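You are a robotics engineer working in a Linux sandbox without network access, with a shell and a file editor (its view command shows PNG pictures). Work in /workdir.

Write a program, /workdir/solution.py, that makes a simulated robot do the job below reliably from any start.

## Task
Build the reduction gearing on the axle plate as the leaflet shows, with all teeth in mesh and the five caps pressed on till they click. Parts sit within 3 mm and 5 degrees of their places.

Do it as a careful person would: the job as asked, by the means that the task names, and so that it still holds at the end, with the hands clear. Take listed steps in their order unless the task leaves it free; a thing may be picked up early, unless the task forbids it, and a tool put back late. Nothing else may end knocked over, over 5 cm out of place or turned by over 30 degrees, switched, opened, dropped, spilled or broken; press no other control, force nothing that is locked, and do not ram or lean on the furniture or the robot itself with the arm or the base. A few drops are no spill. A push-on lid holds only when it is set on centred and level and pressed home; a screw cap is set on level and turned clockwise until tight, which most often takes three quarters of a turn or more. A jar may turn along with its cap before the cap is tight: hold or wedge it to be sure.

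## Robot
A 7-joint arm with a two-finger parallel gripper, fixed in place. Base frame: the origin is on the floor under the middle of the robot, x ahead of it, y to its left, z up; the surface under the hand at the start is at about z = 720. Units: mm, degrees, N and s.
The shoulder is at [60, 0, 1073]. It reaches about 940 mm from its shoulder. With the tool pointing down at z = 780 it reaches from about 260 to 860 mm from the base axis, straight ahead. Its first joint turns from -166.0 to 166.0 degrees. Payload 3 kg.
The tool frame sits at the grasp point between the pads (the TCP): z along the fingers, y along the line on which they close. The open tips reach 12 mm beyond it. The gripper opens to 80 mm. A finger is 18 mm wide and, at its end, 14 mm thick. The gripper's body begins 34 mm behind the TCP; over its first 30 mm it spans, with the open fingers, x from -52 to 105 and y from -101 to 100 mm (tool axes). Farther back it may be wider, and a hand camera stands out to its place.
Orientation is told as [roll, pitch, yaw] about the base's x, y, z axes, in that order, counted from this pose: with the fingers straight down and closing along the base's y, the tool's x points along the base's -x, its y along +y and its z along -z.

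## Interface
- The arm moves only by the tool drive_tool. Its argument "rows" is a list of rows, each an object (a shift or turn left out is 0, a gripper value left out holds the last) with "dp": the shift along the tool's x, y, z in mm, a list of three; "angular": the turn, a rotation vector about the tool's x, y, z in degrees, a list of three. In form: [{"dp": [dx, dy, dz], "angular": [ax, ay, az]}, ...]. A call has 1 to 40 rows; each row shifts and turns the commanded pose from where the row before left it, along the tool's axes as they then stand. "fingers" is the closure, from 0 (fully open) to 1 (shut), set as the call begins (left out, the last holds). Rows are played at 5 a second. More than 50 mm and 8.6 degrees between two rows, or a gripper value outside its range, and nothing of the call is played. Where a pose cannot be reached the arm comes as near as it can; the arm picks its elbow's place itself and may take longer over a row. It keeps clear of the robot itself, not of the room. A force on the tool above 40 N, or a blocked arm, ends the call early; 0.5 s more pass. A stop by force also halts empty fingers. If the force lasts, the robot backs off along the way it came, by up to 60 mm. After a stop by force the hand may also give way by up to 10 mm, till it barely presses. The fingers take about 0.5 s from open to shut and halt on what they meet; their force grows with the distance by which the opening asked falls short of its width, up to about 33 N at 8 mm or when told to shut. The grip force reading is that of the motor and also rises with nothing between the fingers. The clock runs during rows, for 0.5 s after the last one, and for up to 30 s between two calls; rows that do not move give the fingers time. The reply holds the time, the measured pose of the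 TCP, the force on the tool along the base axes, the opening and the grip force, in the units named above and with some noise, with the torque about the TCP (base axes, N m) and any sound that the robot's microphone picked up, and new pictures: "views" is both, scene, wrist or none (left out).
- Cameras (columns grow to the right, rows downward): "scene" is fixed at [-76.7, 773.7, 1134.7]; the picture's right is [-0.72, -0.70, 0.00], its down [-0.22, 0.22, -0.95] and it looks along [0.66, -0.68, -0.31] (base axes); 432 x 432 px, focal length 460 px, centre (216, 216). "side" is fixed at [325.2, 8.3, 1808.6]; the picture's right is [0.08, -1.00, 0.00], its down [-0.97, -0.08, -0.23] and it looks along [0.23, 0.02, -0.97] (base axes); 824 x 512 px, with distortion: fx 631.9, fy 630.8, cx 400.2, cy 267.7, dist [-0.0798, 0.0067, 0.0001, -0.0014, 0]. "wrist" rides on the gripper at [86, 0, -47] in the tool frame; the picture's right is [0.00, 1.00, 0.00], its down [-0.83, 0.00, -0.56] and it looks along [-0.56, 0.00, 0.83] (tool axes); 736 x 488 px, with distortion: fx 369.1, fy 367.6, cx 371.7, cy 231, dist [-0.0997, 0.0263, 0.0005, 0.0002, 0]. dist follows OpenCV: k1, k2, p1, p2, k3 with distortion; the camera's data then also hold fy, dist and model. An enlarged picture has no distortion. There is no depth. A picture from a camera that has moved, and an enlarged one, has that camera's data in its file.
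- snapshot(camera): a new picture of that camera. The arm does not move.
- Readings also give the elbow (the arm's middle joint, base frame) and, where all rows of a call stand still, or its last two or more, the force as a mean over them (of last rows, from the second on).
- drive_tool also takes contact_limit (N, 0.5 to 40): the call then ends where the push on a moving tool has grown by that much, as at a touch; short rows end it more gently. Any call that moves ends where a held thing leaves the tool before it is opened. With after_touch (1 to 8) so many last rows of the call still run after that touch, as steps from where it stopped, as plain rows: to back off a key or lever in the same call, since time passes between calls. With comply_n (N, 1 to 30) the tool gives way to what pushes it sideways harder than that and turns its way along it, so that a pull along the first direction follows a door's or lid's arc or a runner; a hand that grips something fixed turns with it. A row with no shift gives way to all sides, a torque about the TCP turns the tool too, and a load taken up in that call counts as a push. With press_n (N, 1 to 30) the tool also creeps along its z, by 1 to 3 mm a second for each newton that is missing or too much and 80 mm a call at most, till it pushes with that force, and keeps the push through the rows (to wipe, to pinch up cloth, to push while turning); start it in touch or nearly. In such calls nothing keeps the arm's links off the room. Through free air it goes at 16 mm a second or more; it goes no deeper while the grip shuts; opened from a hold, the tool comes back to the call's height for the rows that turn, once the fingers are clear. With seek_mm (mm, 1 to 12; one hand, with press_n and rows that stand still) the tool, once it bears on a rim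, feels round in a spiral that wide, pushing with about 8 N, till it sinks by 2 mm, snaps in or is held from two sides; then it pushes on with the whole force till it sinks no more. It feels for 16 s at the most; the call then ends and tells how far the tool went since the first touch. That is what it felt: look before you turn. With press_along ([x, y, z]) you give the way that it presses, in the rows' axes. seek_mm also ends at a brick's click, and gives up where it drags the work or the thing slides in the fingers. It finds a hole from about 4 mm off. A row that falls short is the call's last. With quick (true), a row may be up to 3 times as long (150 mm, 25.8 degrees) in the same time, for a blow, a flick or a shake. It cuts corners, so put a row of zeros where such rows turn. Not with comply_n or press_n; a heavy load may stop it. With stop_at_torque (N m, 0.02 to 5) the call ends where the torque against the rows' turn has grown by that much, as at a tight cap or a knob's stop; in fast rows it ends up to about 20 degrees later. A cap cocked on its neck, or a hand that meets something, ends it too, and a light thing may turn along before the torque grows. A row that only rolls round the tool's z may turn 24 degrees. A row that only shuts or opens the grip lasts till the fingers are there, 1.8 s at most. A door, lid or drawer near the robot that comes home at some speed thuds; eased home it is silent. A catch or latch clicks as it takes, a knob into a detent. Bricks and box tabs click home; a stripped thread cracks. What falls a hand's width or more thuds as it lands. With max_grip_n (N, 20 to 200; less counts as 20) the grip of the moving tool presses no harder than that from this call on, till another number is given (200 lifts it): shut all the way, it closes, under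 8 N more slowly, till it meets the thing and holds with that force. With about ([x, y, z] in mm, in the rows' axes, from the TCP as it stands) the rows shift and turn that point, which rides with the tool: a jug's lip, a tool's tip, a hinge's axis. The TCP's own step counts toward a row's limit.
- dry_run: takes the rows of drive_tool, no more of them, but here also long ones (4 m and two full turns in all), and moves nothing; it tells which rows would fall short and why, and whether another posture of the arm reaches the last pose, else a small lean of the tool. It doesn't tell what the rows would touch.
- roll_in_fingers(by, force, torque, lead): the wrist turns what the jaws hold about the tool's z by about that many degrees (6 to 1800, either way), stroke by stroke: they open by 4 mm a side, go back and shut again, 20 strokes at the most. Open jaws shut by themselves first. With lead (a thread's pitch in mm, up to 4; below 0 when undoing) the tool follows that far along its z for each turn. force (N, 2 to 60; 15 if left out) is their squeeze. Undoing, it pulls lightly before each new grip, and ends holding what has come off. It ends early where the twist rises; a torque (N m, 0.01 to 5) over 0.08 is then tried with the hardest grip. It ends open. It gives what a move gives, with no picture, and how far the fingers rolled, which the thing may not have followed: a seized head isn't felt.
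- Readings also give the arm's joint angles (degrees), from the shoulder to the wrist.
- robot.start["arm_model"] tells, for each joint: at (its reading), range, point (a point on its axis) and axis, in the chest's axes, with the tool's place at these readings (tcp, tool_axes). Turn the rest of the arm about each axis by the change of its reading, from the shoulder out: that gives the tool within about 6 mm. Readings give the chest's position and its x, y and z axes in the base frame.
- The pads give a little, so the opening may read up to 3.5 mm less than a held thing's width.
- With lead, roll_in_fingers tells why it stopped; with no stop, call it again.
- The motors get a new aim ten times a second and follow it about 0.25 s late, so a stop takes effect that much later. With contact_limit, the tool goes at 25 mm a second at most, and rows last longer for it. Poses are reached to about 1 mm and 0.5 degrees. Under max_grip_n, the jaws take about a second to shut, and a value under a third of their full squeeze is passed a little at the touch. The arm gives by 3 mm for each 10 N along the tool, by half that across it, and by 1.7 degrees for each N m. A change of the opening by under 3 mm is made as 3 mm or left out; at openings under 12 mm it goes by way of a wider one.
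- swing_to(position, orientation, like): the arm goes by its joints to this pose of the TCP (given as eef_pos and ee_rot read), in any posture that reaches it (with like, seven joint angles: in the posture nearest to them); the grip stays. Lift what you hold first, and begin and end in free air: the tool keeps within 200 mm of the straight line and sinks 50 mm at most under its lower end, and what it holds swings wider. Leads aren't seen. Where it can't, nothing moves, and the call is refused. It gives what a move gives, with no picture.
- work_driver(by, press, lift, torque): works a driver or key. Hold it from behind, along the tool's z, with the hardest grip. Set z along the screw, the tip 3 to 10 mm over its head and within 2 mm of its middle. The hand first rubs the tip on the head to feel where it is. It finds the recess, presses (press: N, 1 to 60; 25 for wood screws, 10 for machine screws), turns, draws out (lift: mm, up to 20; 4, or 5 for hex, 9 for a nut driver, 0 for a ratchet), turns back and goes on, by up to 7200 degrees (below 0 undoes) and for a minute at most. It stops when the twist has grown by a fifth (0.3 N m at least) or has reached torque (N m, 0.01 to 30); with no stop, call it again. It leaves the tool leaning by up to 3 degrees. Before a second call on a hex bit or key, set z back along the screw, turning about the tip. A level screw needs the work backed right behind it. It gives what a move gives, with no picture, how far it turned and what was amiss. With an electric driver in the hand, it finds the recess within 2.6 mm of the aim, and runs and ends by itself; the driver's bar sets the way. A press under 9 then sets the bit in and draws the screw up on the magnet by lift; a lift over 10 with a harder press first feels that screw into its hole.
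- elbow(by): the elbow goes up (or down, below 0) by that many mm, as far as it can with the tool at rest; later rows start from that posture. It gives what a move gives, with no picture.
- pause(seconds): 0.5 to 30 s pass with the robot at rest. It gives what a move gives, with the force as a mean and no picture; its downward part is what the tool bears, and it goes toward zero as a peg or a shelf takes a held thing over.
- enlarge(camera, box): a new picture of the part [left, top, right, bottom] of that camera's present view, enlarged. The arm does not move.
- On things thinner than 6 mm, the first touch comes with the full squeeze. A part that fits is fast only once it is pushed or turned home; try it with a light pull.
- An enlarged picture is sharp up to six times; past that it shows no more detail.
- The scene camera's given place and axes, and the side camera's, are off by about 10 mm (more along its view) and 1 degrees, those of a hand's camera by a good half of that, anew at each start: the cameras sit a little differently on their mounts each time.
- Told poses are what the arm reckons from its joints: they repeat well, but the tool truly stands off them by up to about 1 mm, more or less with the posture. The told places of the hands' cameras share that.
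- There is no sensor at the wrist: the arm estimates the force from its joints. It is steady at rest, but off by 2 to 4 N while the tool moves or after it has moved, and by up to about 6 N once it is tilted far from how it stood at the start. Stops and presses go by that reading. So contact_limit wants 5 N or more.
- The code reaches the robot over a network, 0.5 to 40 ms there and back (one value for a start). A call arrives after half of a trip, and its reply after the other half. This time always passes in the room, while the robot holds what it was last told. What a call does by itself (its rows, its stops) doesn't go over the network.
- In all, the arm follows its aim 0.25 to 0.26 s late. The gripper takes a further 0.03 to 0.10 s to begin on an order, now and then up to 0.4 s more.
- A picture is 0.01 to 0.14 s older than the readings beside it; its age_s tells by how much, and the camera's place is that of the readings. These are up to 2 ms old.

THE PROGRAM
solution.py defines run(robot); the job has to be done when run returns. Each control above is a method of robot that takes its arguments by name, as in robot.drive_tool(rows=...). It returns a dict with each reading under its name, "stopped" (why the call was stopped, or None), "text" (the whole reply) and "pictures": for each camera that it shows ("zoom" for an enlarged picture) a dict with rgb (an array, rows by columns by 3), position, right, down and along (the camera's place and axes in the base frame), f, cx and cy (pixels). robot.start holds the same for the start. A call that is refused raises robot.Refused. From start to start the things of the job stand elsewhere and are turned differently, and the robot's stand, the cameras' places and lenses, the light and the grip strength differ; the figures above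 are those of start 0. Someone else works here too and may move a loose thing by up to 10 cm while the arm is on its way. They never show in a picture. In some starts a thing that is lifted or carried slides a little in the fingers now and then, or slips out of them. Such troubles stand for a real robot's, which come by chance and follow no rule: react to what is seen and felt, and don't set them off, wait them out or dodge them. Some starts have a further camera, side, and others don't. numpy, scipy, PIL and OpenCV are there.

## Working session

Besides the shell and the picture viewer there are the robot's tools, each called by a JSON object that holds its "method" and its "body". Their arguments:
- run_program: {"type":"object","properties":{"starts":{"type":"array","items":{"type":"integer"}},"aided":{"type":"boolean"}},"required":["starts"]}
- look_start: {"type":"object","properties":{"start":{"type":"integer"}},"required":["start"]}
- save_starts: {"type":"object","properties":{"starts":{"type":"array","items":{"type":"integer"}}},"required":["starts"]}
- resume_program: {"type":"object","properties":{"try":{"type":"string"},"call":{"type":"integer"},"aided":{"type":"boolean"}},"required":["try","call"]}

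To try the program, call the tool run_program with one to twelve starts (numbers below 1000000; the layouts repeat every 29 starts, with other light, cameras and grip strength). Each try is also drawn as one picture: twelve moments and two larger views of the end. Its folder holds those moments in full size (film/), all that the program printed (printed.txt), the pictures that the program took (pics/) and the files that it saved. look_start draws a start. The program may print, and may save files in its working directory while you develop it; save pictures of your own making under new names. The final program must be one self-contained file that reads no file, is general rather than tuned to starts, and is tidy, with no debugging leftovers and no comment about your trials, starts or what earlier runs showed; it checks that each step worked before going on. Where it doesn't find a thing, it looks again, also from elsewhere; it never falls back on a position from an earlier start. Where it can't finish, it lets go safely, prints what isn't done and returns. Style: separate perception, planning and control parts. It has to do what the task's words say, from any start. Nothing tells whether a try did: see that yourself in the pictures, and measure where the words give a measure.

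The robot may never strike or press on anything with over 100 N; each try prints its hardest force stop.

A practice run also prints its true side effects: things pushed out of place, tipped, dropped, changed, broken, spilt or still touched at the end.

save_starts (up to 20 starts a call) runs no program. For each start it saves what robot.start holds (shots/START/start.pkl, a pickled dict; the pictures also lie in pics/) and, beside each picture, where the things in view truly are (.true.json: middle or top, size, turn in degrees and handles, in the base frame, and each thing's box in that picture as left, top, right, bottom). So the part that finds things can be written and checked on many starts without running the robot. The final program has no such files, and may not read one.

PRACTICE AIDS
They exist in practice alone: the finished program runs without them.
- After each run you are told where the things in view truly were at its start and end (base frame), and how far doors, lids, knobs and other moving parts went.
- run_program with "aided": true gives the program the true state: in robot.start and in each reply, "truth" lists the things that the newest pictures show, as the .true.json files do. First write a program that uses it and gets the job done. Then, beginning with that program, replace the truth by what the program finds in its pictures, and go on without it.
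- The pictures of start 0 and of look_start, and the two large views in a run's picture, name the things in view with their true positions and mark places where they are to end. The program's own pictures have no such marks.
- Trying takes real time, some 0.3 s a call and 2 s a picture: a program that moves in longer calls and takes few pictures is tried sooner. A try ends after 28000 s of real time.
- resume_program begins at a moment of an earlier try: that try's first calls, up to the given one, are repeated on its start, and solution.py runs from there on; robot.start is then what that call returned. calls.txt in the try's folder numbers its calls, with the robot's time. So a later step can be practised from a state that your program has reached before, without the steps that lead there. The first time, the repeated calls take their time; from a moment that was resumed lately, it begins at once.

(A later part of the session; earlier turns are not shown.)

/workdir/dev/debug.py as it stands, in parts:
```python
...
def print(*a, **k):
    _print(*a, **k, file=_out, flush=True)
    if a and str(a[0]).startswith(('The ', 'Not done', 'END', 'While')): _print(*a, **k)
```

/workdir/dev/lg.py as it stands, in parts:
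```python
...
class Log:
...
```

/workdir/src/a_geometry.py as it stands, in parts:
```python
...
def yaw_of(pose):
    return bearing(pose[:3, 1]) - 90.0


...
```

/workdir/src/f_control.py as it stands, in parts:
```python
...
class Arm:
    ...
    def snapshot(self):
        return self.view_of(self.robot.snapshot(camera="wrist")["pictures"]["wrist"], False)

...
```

{"method": "run_program", "body": {"starts": [149,203,205,206,208,210,212,213,215,217]}}

```text
start 149: the program ran to its end; ended at 1676 s after 954 calls; force stops 0; side effects: none; picture: runs/033_start149/film.png
truly, at the start (base frame, mm): axle plate middle [654.0, 204.0, 756.0], turned -90.0 degrees; short spacer middle [549.0, 262.0, 725.0], turned 101.0 degrees; short spacer middle [783.0, 296.0, 725.0], turned -16.0 degrees; medium spacer middle [789.0, 463.0, 729.0], turned -33.0 degrees; long spacer middle [549.0, 193.0, 733.0], turned 20.0 degrees; extra long spacer middle [744.0, 286.0, 737.0], turned 54.0 degrees; hand crank middle [699.0, 603.0, 749.0], turned -1.0 degrees; red gear middle [797.0, 23.0, 727.0], turned -70.0 degrees; yellow gear middle [613.0, -189.0, 727.0], turned -24.0 degrees; green gear middle [434.0, -43.0, 727.0], turned 130.0 degrees; blue gear middle [765.0, 218.0, 727.0], turned -85.0 degrees; axle cap middle [715.0, -14.0, 727.0], turned 106.0 degrees; axle cap middle [697.0, -116.0, 727.0], turned -90.0 degrees; axle cap middle [476.0, 143.0, 727.0], turned -160.0 degrees; axle cap middle [749.0, 131.0, 727.0], turned 52.0 degrees; axle cap middle [733.0, 65.0, 727.0], turned -127.0 degrees
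truly, at the end (base frame, mm): axle plate middle [654.0, 204.0, 756.0], turned -90.0 degrees; short spacer middle [647.0, 256.0, 738.0], turned 143.0 degrees; short spacer middle [661.0, 227.0, 738.0], turned -147.0 degrees; medium spacer middle [647.0, 195.0, 742.0], turned 112.0 degrees; long spacer middle [662.0, 162.0, 746.0], turned -179.0 degrees; extra long spacer middle [646.0, 128.0, 750.0], turned -156.0 degrees; hand crank middle [647.0, 269.0, 772.0], turned -89.0 degrees; red gear middle [661.0, 227.0, 750.0], turned -23.0 degrees; yellow gear middle [646.0, 196.0, 758.0], turned 73.0 degrees; green gear middle [662.0, 163.0, 766.0], turned -171.0 degrees; blue gear middle [646.0, 128.0, 774.0], turned -40.0 degrees; axle cap middle [646.0, 196.0, 774.0], turned 175.0 degrees; axle cap middle [661.0, 227.0, 766.0], turned -13.0 degrees; axle cap middle [647.0, 256.0, 790.0], turned -105.0 degrees; axle cap middle [646.0, 128.0, 790.0], turned 115.0 degrees; axle cap middle [662.0, 163.0, 782.0], turned -39.0 degrees
The medium spacer for axle 3: the medium spacer is no longer between the fingers; looking again.
The hand crank for axle 1: the hand crank is no longer between the fingers; looking again.
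END left 0 views 184 real 1465 cpu 131 MB 357

start 203: the program ran to its end; ended at 1264 s after 709 calls; force stops 0; side effects: none; picture: runs/033_start203/film.png
truly, at the start (base frame, mm): axle plate middle [517.0, 14.0, 756.0], turned 168.0 degrees; short spacer middle [457.0, 301.0, 725.0], turned 34.0 degrees; short spacer middle [799.0, 397.0, 725.0], turned 0.0 degrees; medium spacer middle [399.0, 217.0, 729.0], turned -32.0 degrees; long spacer middle [732.0, 316.0, 733.0], turned -176.0 degrees; extra long spacer middle [712.0, 257.0, 737.0], turned 126.0 degrees; hand crank middle [473.0, 458.0, 749.0], turned -24.0 degrees; red gear middle [655.0, -162.0, 727.0], turned 102.0 degrees; yellow gear middle [540.0, -154.0, 727.0], turned -30.0 degrees; green gear middle [669.0, -278.0, 727.0], turned -170.0 degrees; blue gear middle [690.0, 133.0, 727.0], turned 33.0 degrees; axle cap middle [563.0, 163.0, 727.0], turned -93.0 degrees; axle cap middle [760.0, 87.0, 727.0], turned 95.0 degrees; axle cap middle [707.0, -128.0, 727.0], turned 36.0 degrees; axle cap middle [701.0, -54.0, 727.0], turned -43.0 degrees; axle cap middle [535.0, 126.0, 727.0], turned 49.0 degrees
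truly, at the end (base frame, mm): axle plate middle [517.0, 14.0, 756.0], turned 168.0 degrees; short spacer middle [570.0, 10.0, 738.0], turned -35.0 degrees; short spacer middle [538.0, 3.0, 738.0], turned -143.0 degrees; medium spacer middle [510.0, 23.0, 742.0], turned 164.0 degrees; long spacer middle [475.0, 15.0, 746.0], turned -177.0 degrees; extra long spacer middle [444.0, 38.0, 750.0], turned 115.0 degrees; hand crank middle [582.0, 8.0, 772.0], turned 170.0 degrees; red gear middle [538.0, 2.0, 750.0], turned 92.0 degrees; yellow gear middle [510.0, 23.0, 758.0], turned -49.0 degrees; green gear middle [475.0, 15.0, 766.0], turned -173.0 degrees; blue gear middle [444.0, 38.0, 774.0], turned 6.0 degrees; axle cap middle [538.0, 3.0, 766.0], turned -145.0 degrees; axle cap middle [444.0, 38.0, 790.0], turned 55.0 degrees; axle cap middle [475.0, 15.0, 782.0], turned 13.0 degrees; axle cap middle [510.0, 23.0, 774.0], turned -66.0 degrees; axle cap middle [569.0, 10.0, 790.0], turned 4.0 degrees
END left 0 views 129 real 1161 cpu 58 MB 331

start 205: the program ran to its end; ended at 1229 s after 713 calls; force stops 0; side effects: none; picture: runs/033_start205/film.png
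truly, at the start (base frame, mm): axle plate middle [605.0, 104.0, 756.0], turned -88.0 degrees; short spacer middle [458.0, 39.0, 725.0], turned 101.0 degrees; short spacer middle [762.0, 155.0, 725.0], turned -69.0 degrees; medium spacer middle [429.0, 302.0, 729.0], turned 50.0 degrees; long spacer middle [453.0, 146.0, 733.0], turned -79.0 degrees; extra long spacer middle [719.0, 363.0, 737.0], turned 50.0 degrees; hand crank middle [750.0, 433.0, 749.0], turned -156.0 degrees; red gear middle [636.0, -57.0, 727.0], turned -162.0 degrees; yellow gear middle [647.0, -208.0, 727.0], turned -131.0 degrees; green gear middle [612.0, -295.0, 727.0], turned 169.0 degrees; blue gear middle [758.0, -9.0, 727.0], turned 168.0 degrees; axle cap middle [697.0, 215.0, 727.0], turned -143.0 degrees; axle cap middle [717.0, -149.0, 727.0], turned 52.0 degrees; axle cap middle [776.0, -95.0, 727.0], turned -105.0 degrees; axle cap middle [350.0, -100.0, 727.0], turned 161.0 degrees; axle cap middle [695.0, 112.0, 727.0], turned 166.0 degrees
truly, at the end (base frame, mm): axle plate middle [605.0, 104.0, 756.0], turned -88.0 degrees; short spacer middle [596.0, 156.0, 738.0], turned 160.0 degrees; short spacer middle [610.0, 128.0, 738.0], turned -156.0 degrees; medium spacer middle [598.0, 95.0, 742.0], turned 160.0 degrees; long spacer middle [614.0, 63.0, 746.0], turned 19.0 degrees; extra long spacer middle [599.0, 28.0, 750.0], turned 135.0 degrees; hand crank middle [595.0, 169.0, 772.0], turned -87.0 degrees; red gear middle [611.0, 127.0, 750.0], turned -56.0 degrees; yellow gear middle [597.0, 96.0, 758.0], turned -38.0 degrees; green gear middle [614.0, 63.0, 766.0], turned -98.0 degrees; blue gear middle [599.0, 28.0, 774.0], turned -126.0 degrees; axle cap middle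 [597.0, 95.0, 774.0], turned -104.0 degrees; axle cap middle [614.0, 63.0, 782.0], turned 137.0 degrees; axle cap middle [599.0, 27.0, 790.0], turned -27.0 degrees; axle cap middle [596.0, 156.0, 790.0], turned -125.0 degrees; axle cap middle [611.0, 127.0, 766.0], turned -111.0 degrees
END left 0 views 130 real 1173 cpu 76 MB 326

start 206: the program ran to its end; ended at 1795 s after 1060 calls; force stops 0; side effects: none; picture: runs/033_start206/film.png
truly, at the start (base frame, mm): axle plate middle [486.0, 275.0, 756.0], turned 1.0 degrees; short spacer middle [544.0, 130.0, 725.0], turned -127.0 degrees; short spacer middle [701.0, 273.0, 725.0], turned -19.0 degrees; medium spacer middle [642.0, 609.0, 729.0], turned 0.0 degrees; long spacer middle [501.0, 428.0, 733.0], turned 17.0 degrees; extra long spacer middle [437.0, 371.0, 737.0], turned -153.0 degrees; hand crank middle [811.0, 461.0, 749.0], turned 58.0 degrees; red gear middle [493.0, 146.0, 727.0], turned -180.0 degrees; yellow gear middle [754.0, -67.0, 727.0], turned -30.0 degrees; green gear middle [506.0, -44.0, 727.0], turned 131.0 degrees; blue gear middle [617.0, -200.0, 727.0], turned -116.0 degrees; axle cap middle [730.0, 375.0, 727.0], turned 124.0 degrees; axle cap middle [637.0, 75.0, 727.0], turned 126.0 degrees; axle cap middle [726.0, 205.0, 727.0], turned -128.0 degrees; axle cap middle [663.0, -117.0, 727.0], turned -112.0 degrees; axle cap middle [403.0, -5.0, 727.0], turned 73.0 degrees
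truly, at the end (base frame, mm): axle plate middle [486.0, 275.0, 756.0], turned 1.0 degrees; short spacer middle [434.0, 267.0, 738.0], turned -156.0 degrees; short spacer middle [463.0, 282.0, 738.0], turned -56.0 degrees; medium spacer middle [495.0, 268.0, 742.0], turned 71.0 degrees; long spacer middle [528.0, 284.0, 746.0], turned -1.0 degrees; extra long spacer middle [563.0, 268.0, 750.0], turned 138.0 degrees; hand crank middle [421.0, 267.0, 772.0], turned 2.0 degrees; red gear middle [463.0, 282.0, 750.0], turned 139.0 degrees; yellow gear middle [495.0, 268.0, 758.0], turned -39.0 degrees; green gear middle [528.0, 284.0, 766.0], turned 111.0 degrees; blue gear middle [563.0, 268.0, 774.0], turned -107.0 degrees; axle cap middle [563.0, 268.0, 790.0], turned 72.0 degrees; axle cap middle [463.0, 282.0, 766.0], turned 103.0 degrees; axle cap middle [528.0, 284.0, 782.0], turned -166.0 degrees; axle cap middle [495.0, 268.0, 774.0], turned -121.0 degrees; axle cap middle [434.0, 267.0, 790.0], turned 54.0 degrees
The long spacer for axle 4: it doesn't show where it was; looking again.
The extra long spacer for axle 5: the extra long spacer is no longer between the fingers; looking again.
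The hand crank for axle 1: the hand crank is no longer between the fingers; looking again.
END left 0 views 207 real 1599 cpu 119 MB 344

start 208: the program ran to its end; ended at 2326 s after 1323 calls; force stops 1, the hardest at 40 N; side effects: none; picture: runs/033_start208/film.png
truly, at the start (base frame, mm): axle plate middle [578.0, 128.0, 756.0], turned -94.0 degrees; short spacer middle [528.0, 312.0, 725.0], turned -166.0 degrees; short spacer middle [458.0, 306.0, 725.0], turned 60.0 degrees; medium spacer middle [577.0, 340.0, 735.0], turned -49.0 degrees; long spacer middle [720.0, 234.0, 733.0], turned 172.0 degrees; extra long spacer middle [816.0, 432.0, 737.0], turned -139.0 degrees; hand crank middle [436.0, 59.0, 749.0], turned 50.0 degrees; red gear middle [630.0, -176.0, 727.0], turned -45.0 degrees; yellow gear middle [599.0, -44.0, 727.0], turned -147.0 degrees; green gear middle [440.0, 184.0, 727.0], turned -30.0 degrees; blue gear middle [714.0, 159.0, 727.0], turned -171.0 degrees; axle cap middle [679.0, 71.0, 727.0], turned 92.0 degrees; axle cap middle [755.0, 228.0, 727.0], turned 105.0 degrees; axle cap middle [784.0, -215.0, 727.0], turned 101.0 degrees; axle cap middle [789.0, -87.0, 727.0], turned -126.0 degrees; axle cap middle [711.0, -43.0, 727.0], turned 140.0 degrees
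truly, at the end (base frame, mm): axle plate middle [578.0, 128.0, 756.0], turned -94.0 degrees; short spacer middle [586.0, 150.0, 738.0], turned 80.0 degrees; short spacer middle [574.0, 180.0, 738.0], turned 85.0 degrees; medium spacer middle [569.0, 120.0, 742.0], turned 32.0 degrees; long spacer middle [582.0, 86.0, 746.0], turned -44.0 degrees; extra long spacer middle [563.0, 53.0, 750.0], turned 18.0 degrees; hand crank middle [575.0, 193.0, 772.0], turned -94.0 degrees; red gear middle [586.0, 150.0, 750.0], turned 45.0 degrees; yellow gear middle [569.0, 120.0, 758.0], turned -53.0 degrees; green gear middle [582.0, 86.0, 766.0], turned 6.0 degrees; blue gear middle [563.0, 52.0, 774.0], turned -114.0 degrees; axle cap middle [575.0, 180.0, 790.0], turned 139.0 degrees; axle cap middle [569.0, 120.0, 774.0], turned 163.0 degrees; axle cap middle [563.0, 52.0, 790.0], turned -177.0 degrees; axle cap middle [582.0, 86.0, 782.0], turned -42.0 degrees; axle cap middle [586.0, 150.0, 766.0], turned -154.0 degrees
The hand crank for axle 1: it has shifted in the fingers; looking again.
The hand crank for axle 1: it doesn't show on its seat; looking again.
END left 0 views 260 real 2074 cpu 255 MB 376

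start 210: the program ran to its end; ended at 1589 s after 942 calls; force stops 0; side effects: none; picture: runs/033_start210/film.png
truly, at the start (base frame, mm): axle plate middle [649.0, 114.0, 756.0], turned -89.0 degrees; short spacer middle [741.0, 195.0, 725.0], turned 154.0 degrees; short spacer middle [795.0, 422.0, 725.0], turned 51.0 degrees; medium spacer middle [573.0, 444.0, 729.0], turned 175.0 degrees; long spacer middle [486.0, 425.0, 733.0], turned -18.0 degrees; extra long spacer middle [730.0, 434.0, 743.0], turned 154.0 degrees; hand crank middle [625.0, 398.0, 755.0], turned 4.0 degrees; red gear middle [467.0, 122.0, 727.0], turned -36.0 degrees; yellow gear middle [762.0, 85.0, 727.0], turned -144.0 degrees; green gear middle [739.0, -96.0, 727.0], turned -78.0 degrees; blue gear middle [485.0, -48.0, 727.0], turned -146.0 degrees; axle cap middle [795.0, -124.0, 727.0], turned 98.0 degrees; axle cap middle [716.0, -168.0, 727.0], turned 90.0 degrees; axle cap middle [809.0, 218.0, 727.0], turned 176.0 degrees; axle cap middle [555.0, -109.0, 727.0], turned -106.0 degrees; axle cap middle [695.0, -323.0, 727.0], turned 133.0 degrees
truly, at the end (base frame, mm): axle plate middle [649.0, 114.0, 756.0], turned -89.0 degrees; short spacer middle [641.0, 166.0, 738.0], turned -123.0 degrees; short spacer middle [655.0, 136.0, 738.0], turned 23.0 degrees; medium spacer middle [641.0, 105.0, 742.0], turned -172.0 degrees; long spacer middle [658.0, 72.0, 746.0], turned 70.0 degrees; extra long spacer middle [642.0, 38.0, 750.0], turned -53.0 degrees; hand crank middle [640.0, 179.0, 772.0], turned -89.0 degrees; red gear middle [655.0, 137.0, 750.0], turned 14.0 degrees; yellow gear middle [641.0, 105.0, 758.0], turned -76.0 degrees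; green gear middle [657.0, 73.0, 766.0], turned -20.0 degrees; blue gear middle [642.0, 37.0, 774.0], turned -40.0 degrees; axle cap middle [657.0, 73.0, 782.0], turned 171.0 degrees; axle cap middle [655.0, 137.0, 766.0], turned 174.0 degrees; axle cap middle [642.0, 37.0, 790.0], turned -111.0 degrees; axle cap middle [640.0, 166.0, 790.0], turned -23.0 degrees; axle cap middle [641.0, 105.0, 774.0], turned -132.0 degrees
The short spacer for axle 1: it doesn't show where it was; looking again.
The blue gear for axle 5: the blue gear is no longer between the fingers; looking again.
END left 0 views 184 real 1412 cpu 92 MB 348

start 212: the program ran to its end; ended at 1573 s after 918 calls; force stops 1, the hardest at 40 N; side effects: none; picture: runs/033_start212/film.png
truly, at the start (base frame, mm): axle plate middle [638.0, 65.0, 756.0], turned -89.0 degrees; short spacer middle [688.0, 365.0, 731.0], turned 56.0 degrees; short spacer middle [782.0, 221.0, 725.0], turned -146.0 degrees; medium spacer middle [543.0, 36.0, 729.0], turned -55.0 degrees; long spacer middle [581.0, -85.0, 733.0], turned 142.0 degrees; extra long spacer middle [491.0, 224.0, 737.0], turned 38.0 degrees; hand crank middle [778.0, 307.0, 749.0], turned 117.0 degrees; red gear middle [651.0, -184.0, 727.0], turned -6.0 degrees; yellow gear middle [767.0, -60.0, 727.0], turned -56.0 degrees; green gear middle [530.0, -152.0, 727.0], turned -104.0 degrees; blue gear middle [788.0, 98.0, 727.0], turned -173.0 degrees; axle cap middle [736.0, -214.0, 727.0], turned 177.0 degrees; axle cap middle [826.0, -258.0, 727.0], turned 79.0 degrees; axle cap middle [675.0, -72.0, 727.0], turned 154.0 degrees; axle cap middle [706.0, -320.0, 727.0], turned -140.0 degrees; axle cap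 middle [569.0, -281.0, 727.0], turned 102.0 degrees
truly, at the end (base frame, mm): axle plate middle [638.0, 65.0, 756.0], turned -89.0 degrees; short spacer middle [630.0, 117.0, 738.0], turned 97.0 degrees; short spacer middle [644.0, 88.0, 738.0], turned 108.0 degrees; medium spacer middle [630.0, 56.0, 742.0], turned 54.0 degrees; long spacer middle [647.0, 23.0, 746.0], turned -33.0 degrees; extra long spacer middle [631.0, -12.0, 750.0], turned 139.0 degrees; hand crank middle [629.0, 130.0, 772.0], turned -88.0 degrees; red gear middle [644.0, 88.0, 750.0], turned 69.0 degrees; yellow gear middle [630.0, 56.0, 758.0], turned 24.0 degrees; green gear middle [647.0, 24.0, 766.0], turned -10.0 degrees; blue gear middle [631.0, -12.0, 774.0], turned -99.0 degrees; axle cap middle [630.0, 56.0, 774.0], turned -95.0 degrees; axle cap middle [631.0, -12.0, 790.0], turned -126.0 degrees; axle cap middle [644.0, 88.0, 766.0], turned 132.0 degrees; axle cap middle [646.0, 23.0, 782.0], turned -43.0 degrees; axle cap middle [630.0, 117.0, 790.0], turned -158.0 degrees
The medium spacer for axle 3: the medium spacer is no longer between the fingers; looking again.
The green gear for axle 4: the green gear is no longer between the fingers; looking again.
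END left 0 views 177 real 1402 cpu 87 MB 341

start 213: the program ran to its end; ended at 1443 s after 811 calls; force stops 0; side effects: none; picture: runs/033_start213/film.png
truly, at the start (base frame, mm): axle plate middle [501.0, 171.0, 756.0], turned 167.0 degrees; short spacer middle [617.0, 477.0, 731.0], turned -164.0 degrees; short spacer middle [659.0, 228.0, 725.0], turned -73.0 degrees; medium spacer middle [501.0, 362.0, 729.0], turned 38.0 degrees; long spacer middle [693.0, 351.0, 733.0], turned -52.0 degrees; extra long spacer middle [702.0, 233.0, 737.0], turned 144.0 degrees; hand crank middle [708.0, 450.0, 749.0], turned -111.0 degrees; red gear middle [660.0, 23.0, 727.0], turned 3.0 degrees; yellow gear middle [666.0, -78.0, 727.0], turned -30.0 degrees; green gear middle [596.0, -185.0, 727.0], turned -110.0 degrees; blue gear middle [524.0, 26.0, 727.0], turned -10.0 degrees; axle cap middle [804.0, -185.0, 727.0], turned 173.0 degrees; axle cap middle [526.0, -213.0, 727.0], turned -137.0 degrees; axle cap middle [783.0, -134.0, 727.0], turned -49.0 degrees; axle cap middle [729.0, 85.0, 727.0], turned 114.0 degrees; axle cap middle [569.0, -81.0, 727.0], turned -143.0 degrees
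truly, at the end (base frame, mm): axle plate middle [501.0, 173.0, 756.0], turned 168.0 degrees; short spacer middle [522.0, 162.0, 738.0], turned -91.0 degrees; short spacer middle [554.0, 169.0, 738.0], turned -123.0 degrees; medium spacer middle [494.0, 183.0, 742.0], turned -136.0 degrees; long spacer middle [459.0, 175.0, 746.0], turned -53.0 degrees; extra long spacer middle [429.0, 198.0, 750.0], turned 135.0 degrees; hand crank middle [566.0, 167.0, 772.0], turned 169.0 degrees; red gear middle [522.0, 162.0, 750.0], turned -19.0 degrees; yellow gear middle [494.0, 183.0, 758.0], turned -56.0 degrees; green gear middle [459.0, 174.0, 766.0], turned -111.0 degrees; blue gear middle [428.0, 198.0, 774.0], turned -52.0 degrees; axle cap middle [428.0, 198.0, 790.0], turned 149.0 degrees; axle cap middle [554.0, 169.0, 790.0], turned -148.0 degrees; axle cap middle [459.0, 175.0, 782.0], turned -71.0 degrees; axle cap middle [494.0, 183.0, 774.0], turned 73.0 degrees; axle cap middle [522.0, 162.0, 766.0], turned -171.0 degrees
The hand crank for axle 1: it doesn't show on its seat; looking again.
END left 0 views 153 real 1316 cpu 82 MB 344

start 215: the program ran to its end; ended at 1399 s after 821 calls; force stops 0; side effects: none; picture: runs/033_start215/film.png
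truly, at the start (base frame, mm): axle plate middle [590.0, 100.0, 756.0], turned -90.0 degrees; short spacer middle [394.0, 118.0, 725.0], turned -15.0 degrees; short spacer middle [768.0, 331.0, 725.0], turned 45.0 degrees; medium spacer middle [685.0, 4.0, 729.0], turned -122.0 degrees; long spacer middle [509.0, 422.0, 733.0], turned 46.0 degrees; extra long spacer middle [720.0, 288.0, 737.0], turned 53.0 degrees; hand crank middle [722.0, 201.0, 749.0], turned 18.0 degrees; red gear middle [736.0, 124.0, 727.0], turned -17.0 degrees; yellow gear middle [592.0, -67.0, 727.0], turned 64.0 degrees; green gear middle [604.0, -171.0, 727.0], turned -144.0 degrees; blue gear middle [440.0, -175.0, 727.0], turned -46.0 degrees; axle cap middle [725.0, 15.0, 727.0], turned 130.0 degrees; axle cap middle [500.0, 72.0, 727.0], turned 158.0 degrees; axle cap middle [673.0, -268.0, 727.0], turned 21.0 degrees; axle cap middle [599.0, -259.0, 727.0], turned 6.0 degrees; axle cap middle [720.0, -196.0, 727.0], turned 105.0 degrees
truly, at the end (base frame, mm): axle plate middle [590.0, 100.0, 756.0], turned -90.0 degrees; short spacer middle [583.0, 152.0, 738.0], turned 34.0 degrees; short spacer middle [597.0, 123.0, 738.0], turned -57.0 degrees; medium spacer middle [583.0, 92.0, 742.0], turned -51.0 degrees; long spacer middle [598.0, 59.0, 746.0], turned 128.0 degrees; extra long spacer middle [582.0, 24.0, 750.0], turned 144.0 degrees; hand crank middle [583.0, 165.0, 772.0], turned -90.0 degrees; red gear middle [597.0, 123.0, 750.0], turned 67.0 degrees; yellow gear middle [582.0, 92.0, 758.0], turned 104.0 degrees; green gear middle [598.0, 58.0, 766.0], turned -52.0 degrees; blue gear middle [582.0, 24.0, 774.0], turned 42.0 degrees; axle cap middle [598.0, 58.0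, 782.0], turned -163.0 degrees; axle cap middle [583.0, 152.0, 790.0], turned -99.0 degrees; axle cap middle [582.0, 92.0, 774.0], turned 113.0 degrees; axle cap middle [597.0, 123.0, 767.0], turned 98.0 degrees; axle cap middle [581.0, 24.0, 790.0], turned -170.0 degrees
The green gear for axle 4: it doesn't show where it was; looking again.
END left 0 views 160 real 1259 cpu 82 MB 346

start 217: the program ran to its end; ended at 1113 s after 658 calls; force stops 0; side effects: none; picture: runs/033_start217/film.png
truly, at the start (base frame, mm): axle plate middle [600.0, -3.0, 756.0], turned -90.0 degrees; short spacer middle [717.0, 62.0, 725.0], turned 57.0 degrees; short spacer middle [733.0, 348.0, 725.0], turned 105.0 degrees; medium spacer middle [411.0, 178.0, 729.0], turned 108.0 degrees; long spacer middle [481.0, 47.0, 733.0], turned -88.0 degrees; extra long spacer middle [544.0, 297.0, 743.0], turned -133.0 degrees; hand crank middle [801.0, 290.0, 749.0], turned 164.0 degrees; red gear middle [766.0, -201.0, 727.0], turned 73.0 degrees; yellow gear middle [459.0, -259.0, 727.0], turned -170.0 degrees; green gear middle [678.0, -162.0, 727.0], turned -88.0 degrees; blue gear middle [755.0, -6.0, 727.0], turned -23.0 degrees; axle cap middle [495.0, -44.0, 727.0], turned -172.0 degrees; axle cap middle [577.0, -338.0, 727.0], turned -20.0 degrees; axle cap middle [517.0, 55.0, 727.0], turned -161.0 degrees; axle cap middle [708.0, -233.0, 727.0], turned -157.0 degrees; axle cap middle [580.0, -208.0, 727.0], turned 157.0 degrees
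truly, at the end (base frame, mm): axle plate middle [602.0, -2.0, 756.0], turned -91.0 degrees; short spacer middle [596.0, 50.0, 738.0], turned 124.0 degrees; short spacer middle [609.0, 20.0, 738.0], turned -13.0 degrees; medium spacer middle [595.0, -11.0, 742.0], turned 68.0 degrees; long spacer middle [610.0, -44.0, 746.0], turned 42.0 degrees; extra long spacer middle [592.0, -79.0, 750.0], turned -24.0 degrees; hand crank middle [596.0, 63.0, 772.0], turned -90.0 degrees; red gear middle [610.0, 20.0, 750.0], turned 156.0 degrees; yellow gear middle [594.0, -11.0, 758.0], turned -76.0 degrees; green gear middle [609.0, -44.0, 766.0], turned -24.0 degrees; blue gear middle [593.0, -78.0, 774.0], turned 42.0 degrees; axle cap middle [596.0, 50.0, 790.0], turned -94.0 degrees; axle cap middle [609.0, -44.0, 782.0], turned 82.0 degrees; axle cap middle [609.0, 20.0, 766.0], turned -90.0 degrees; axle cap middle [593.0, -79.0, 790.0], turned -69.0 degrees; axle cap middle [594.0, -11.0, 774.0], turned -134.0 degrees
END left 0 views 121 real 1070 cpu 35 MB 325
```

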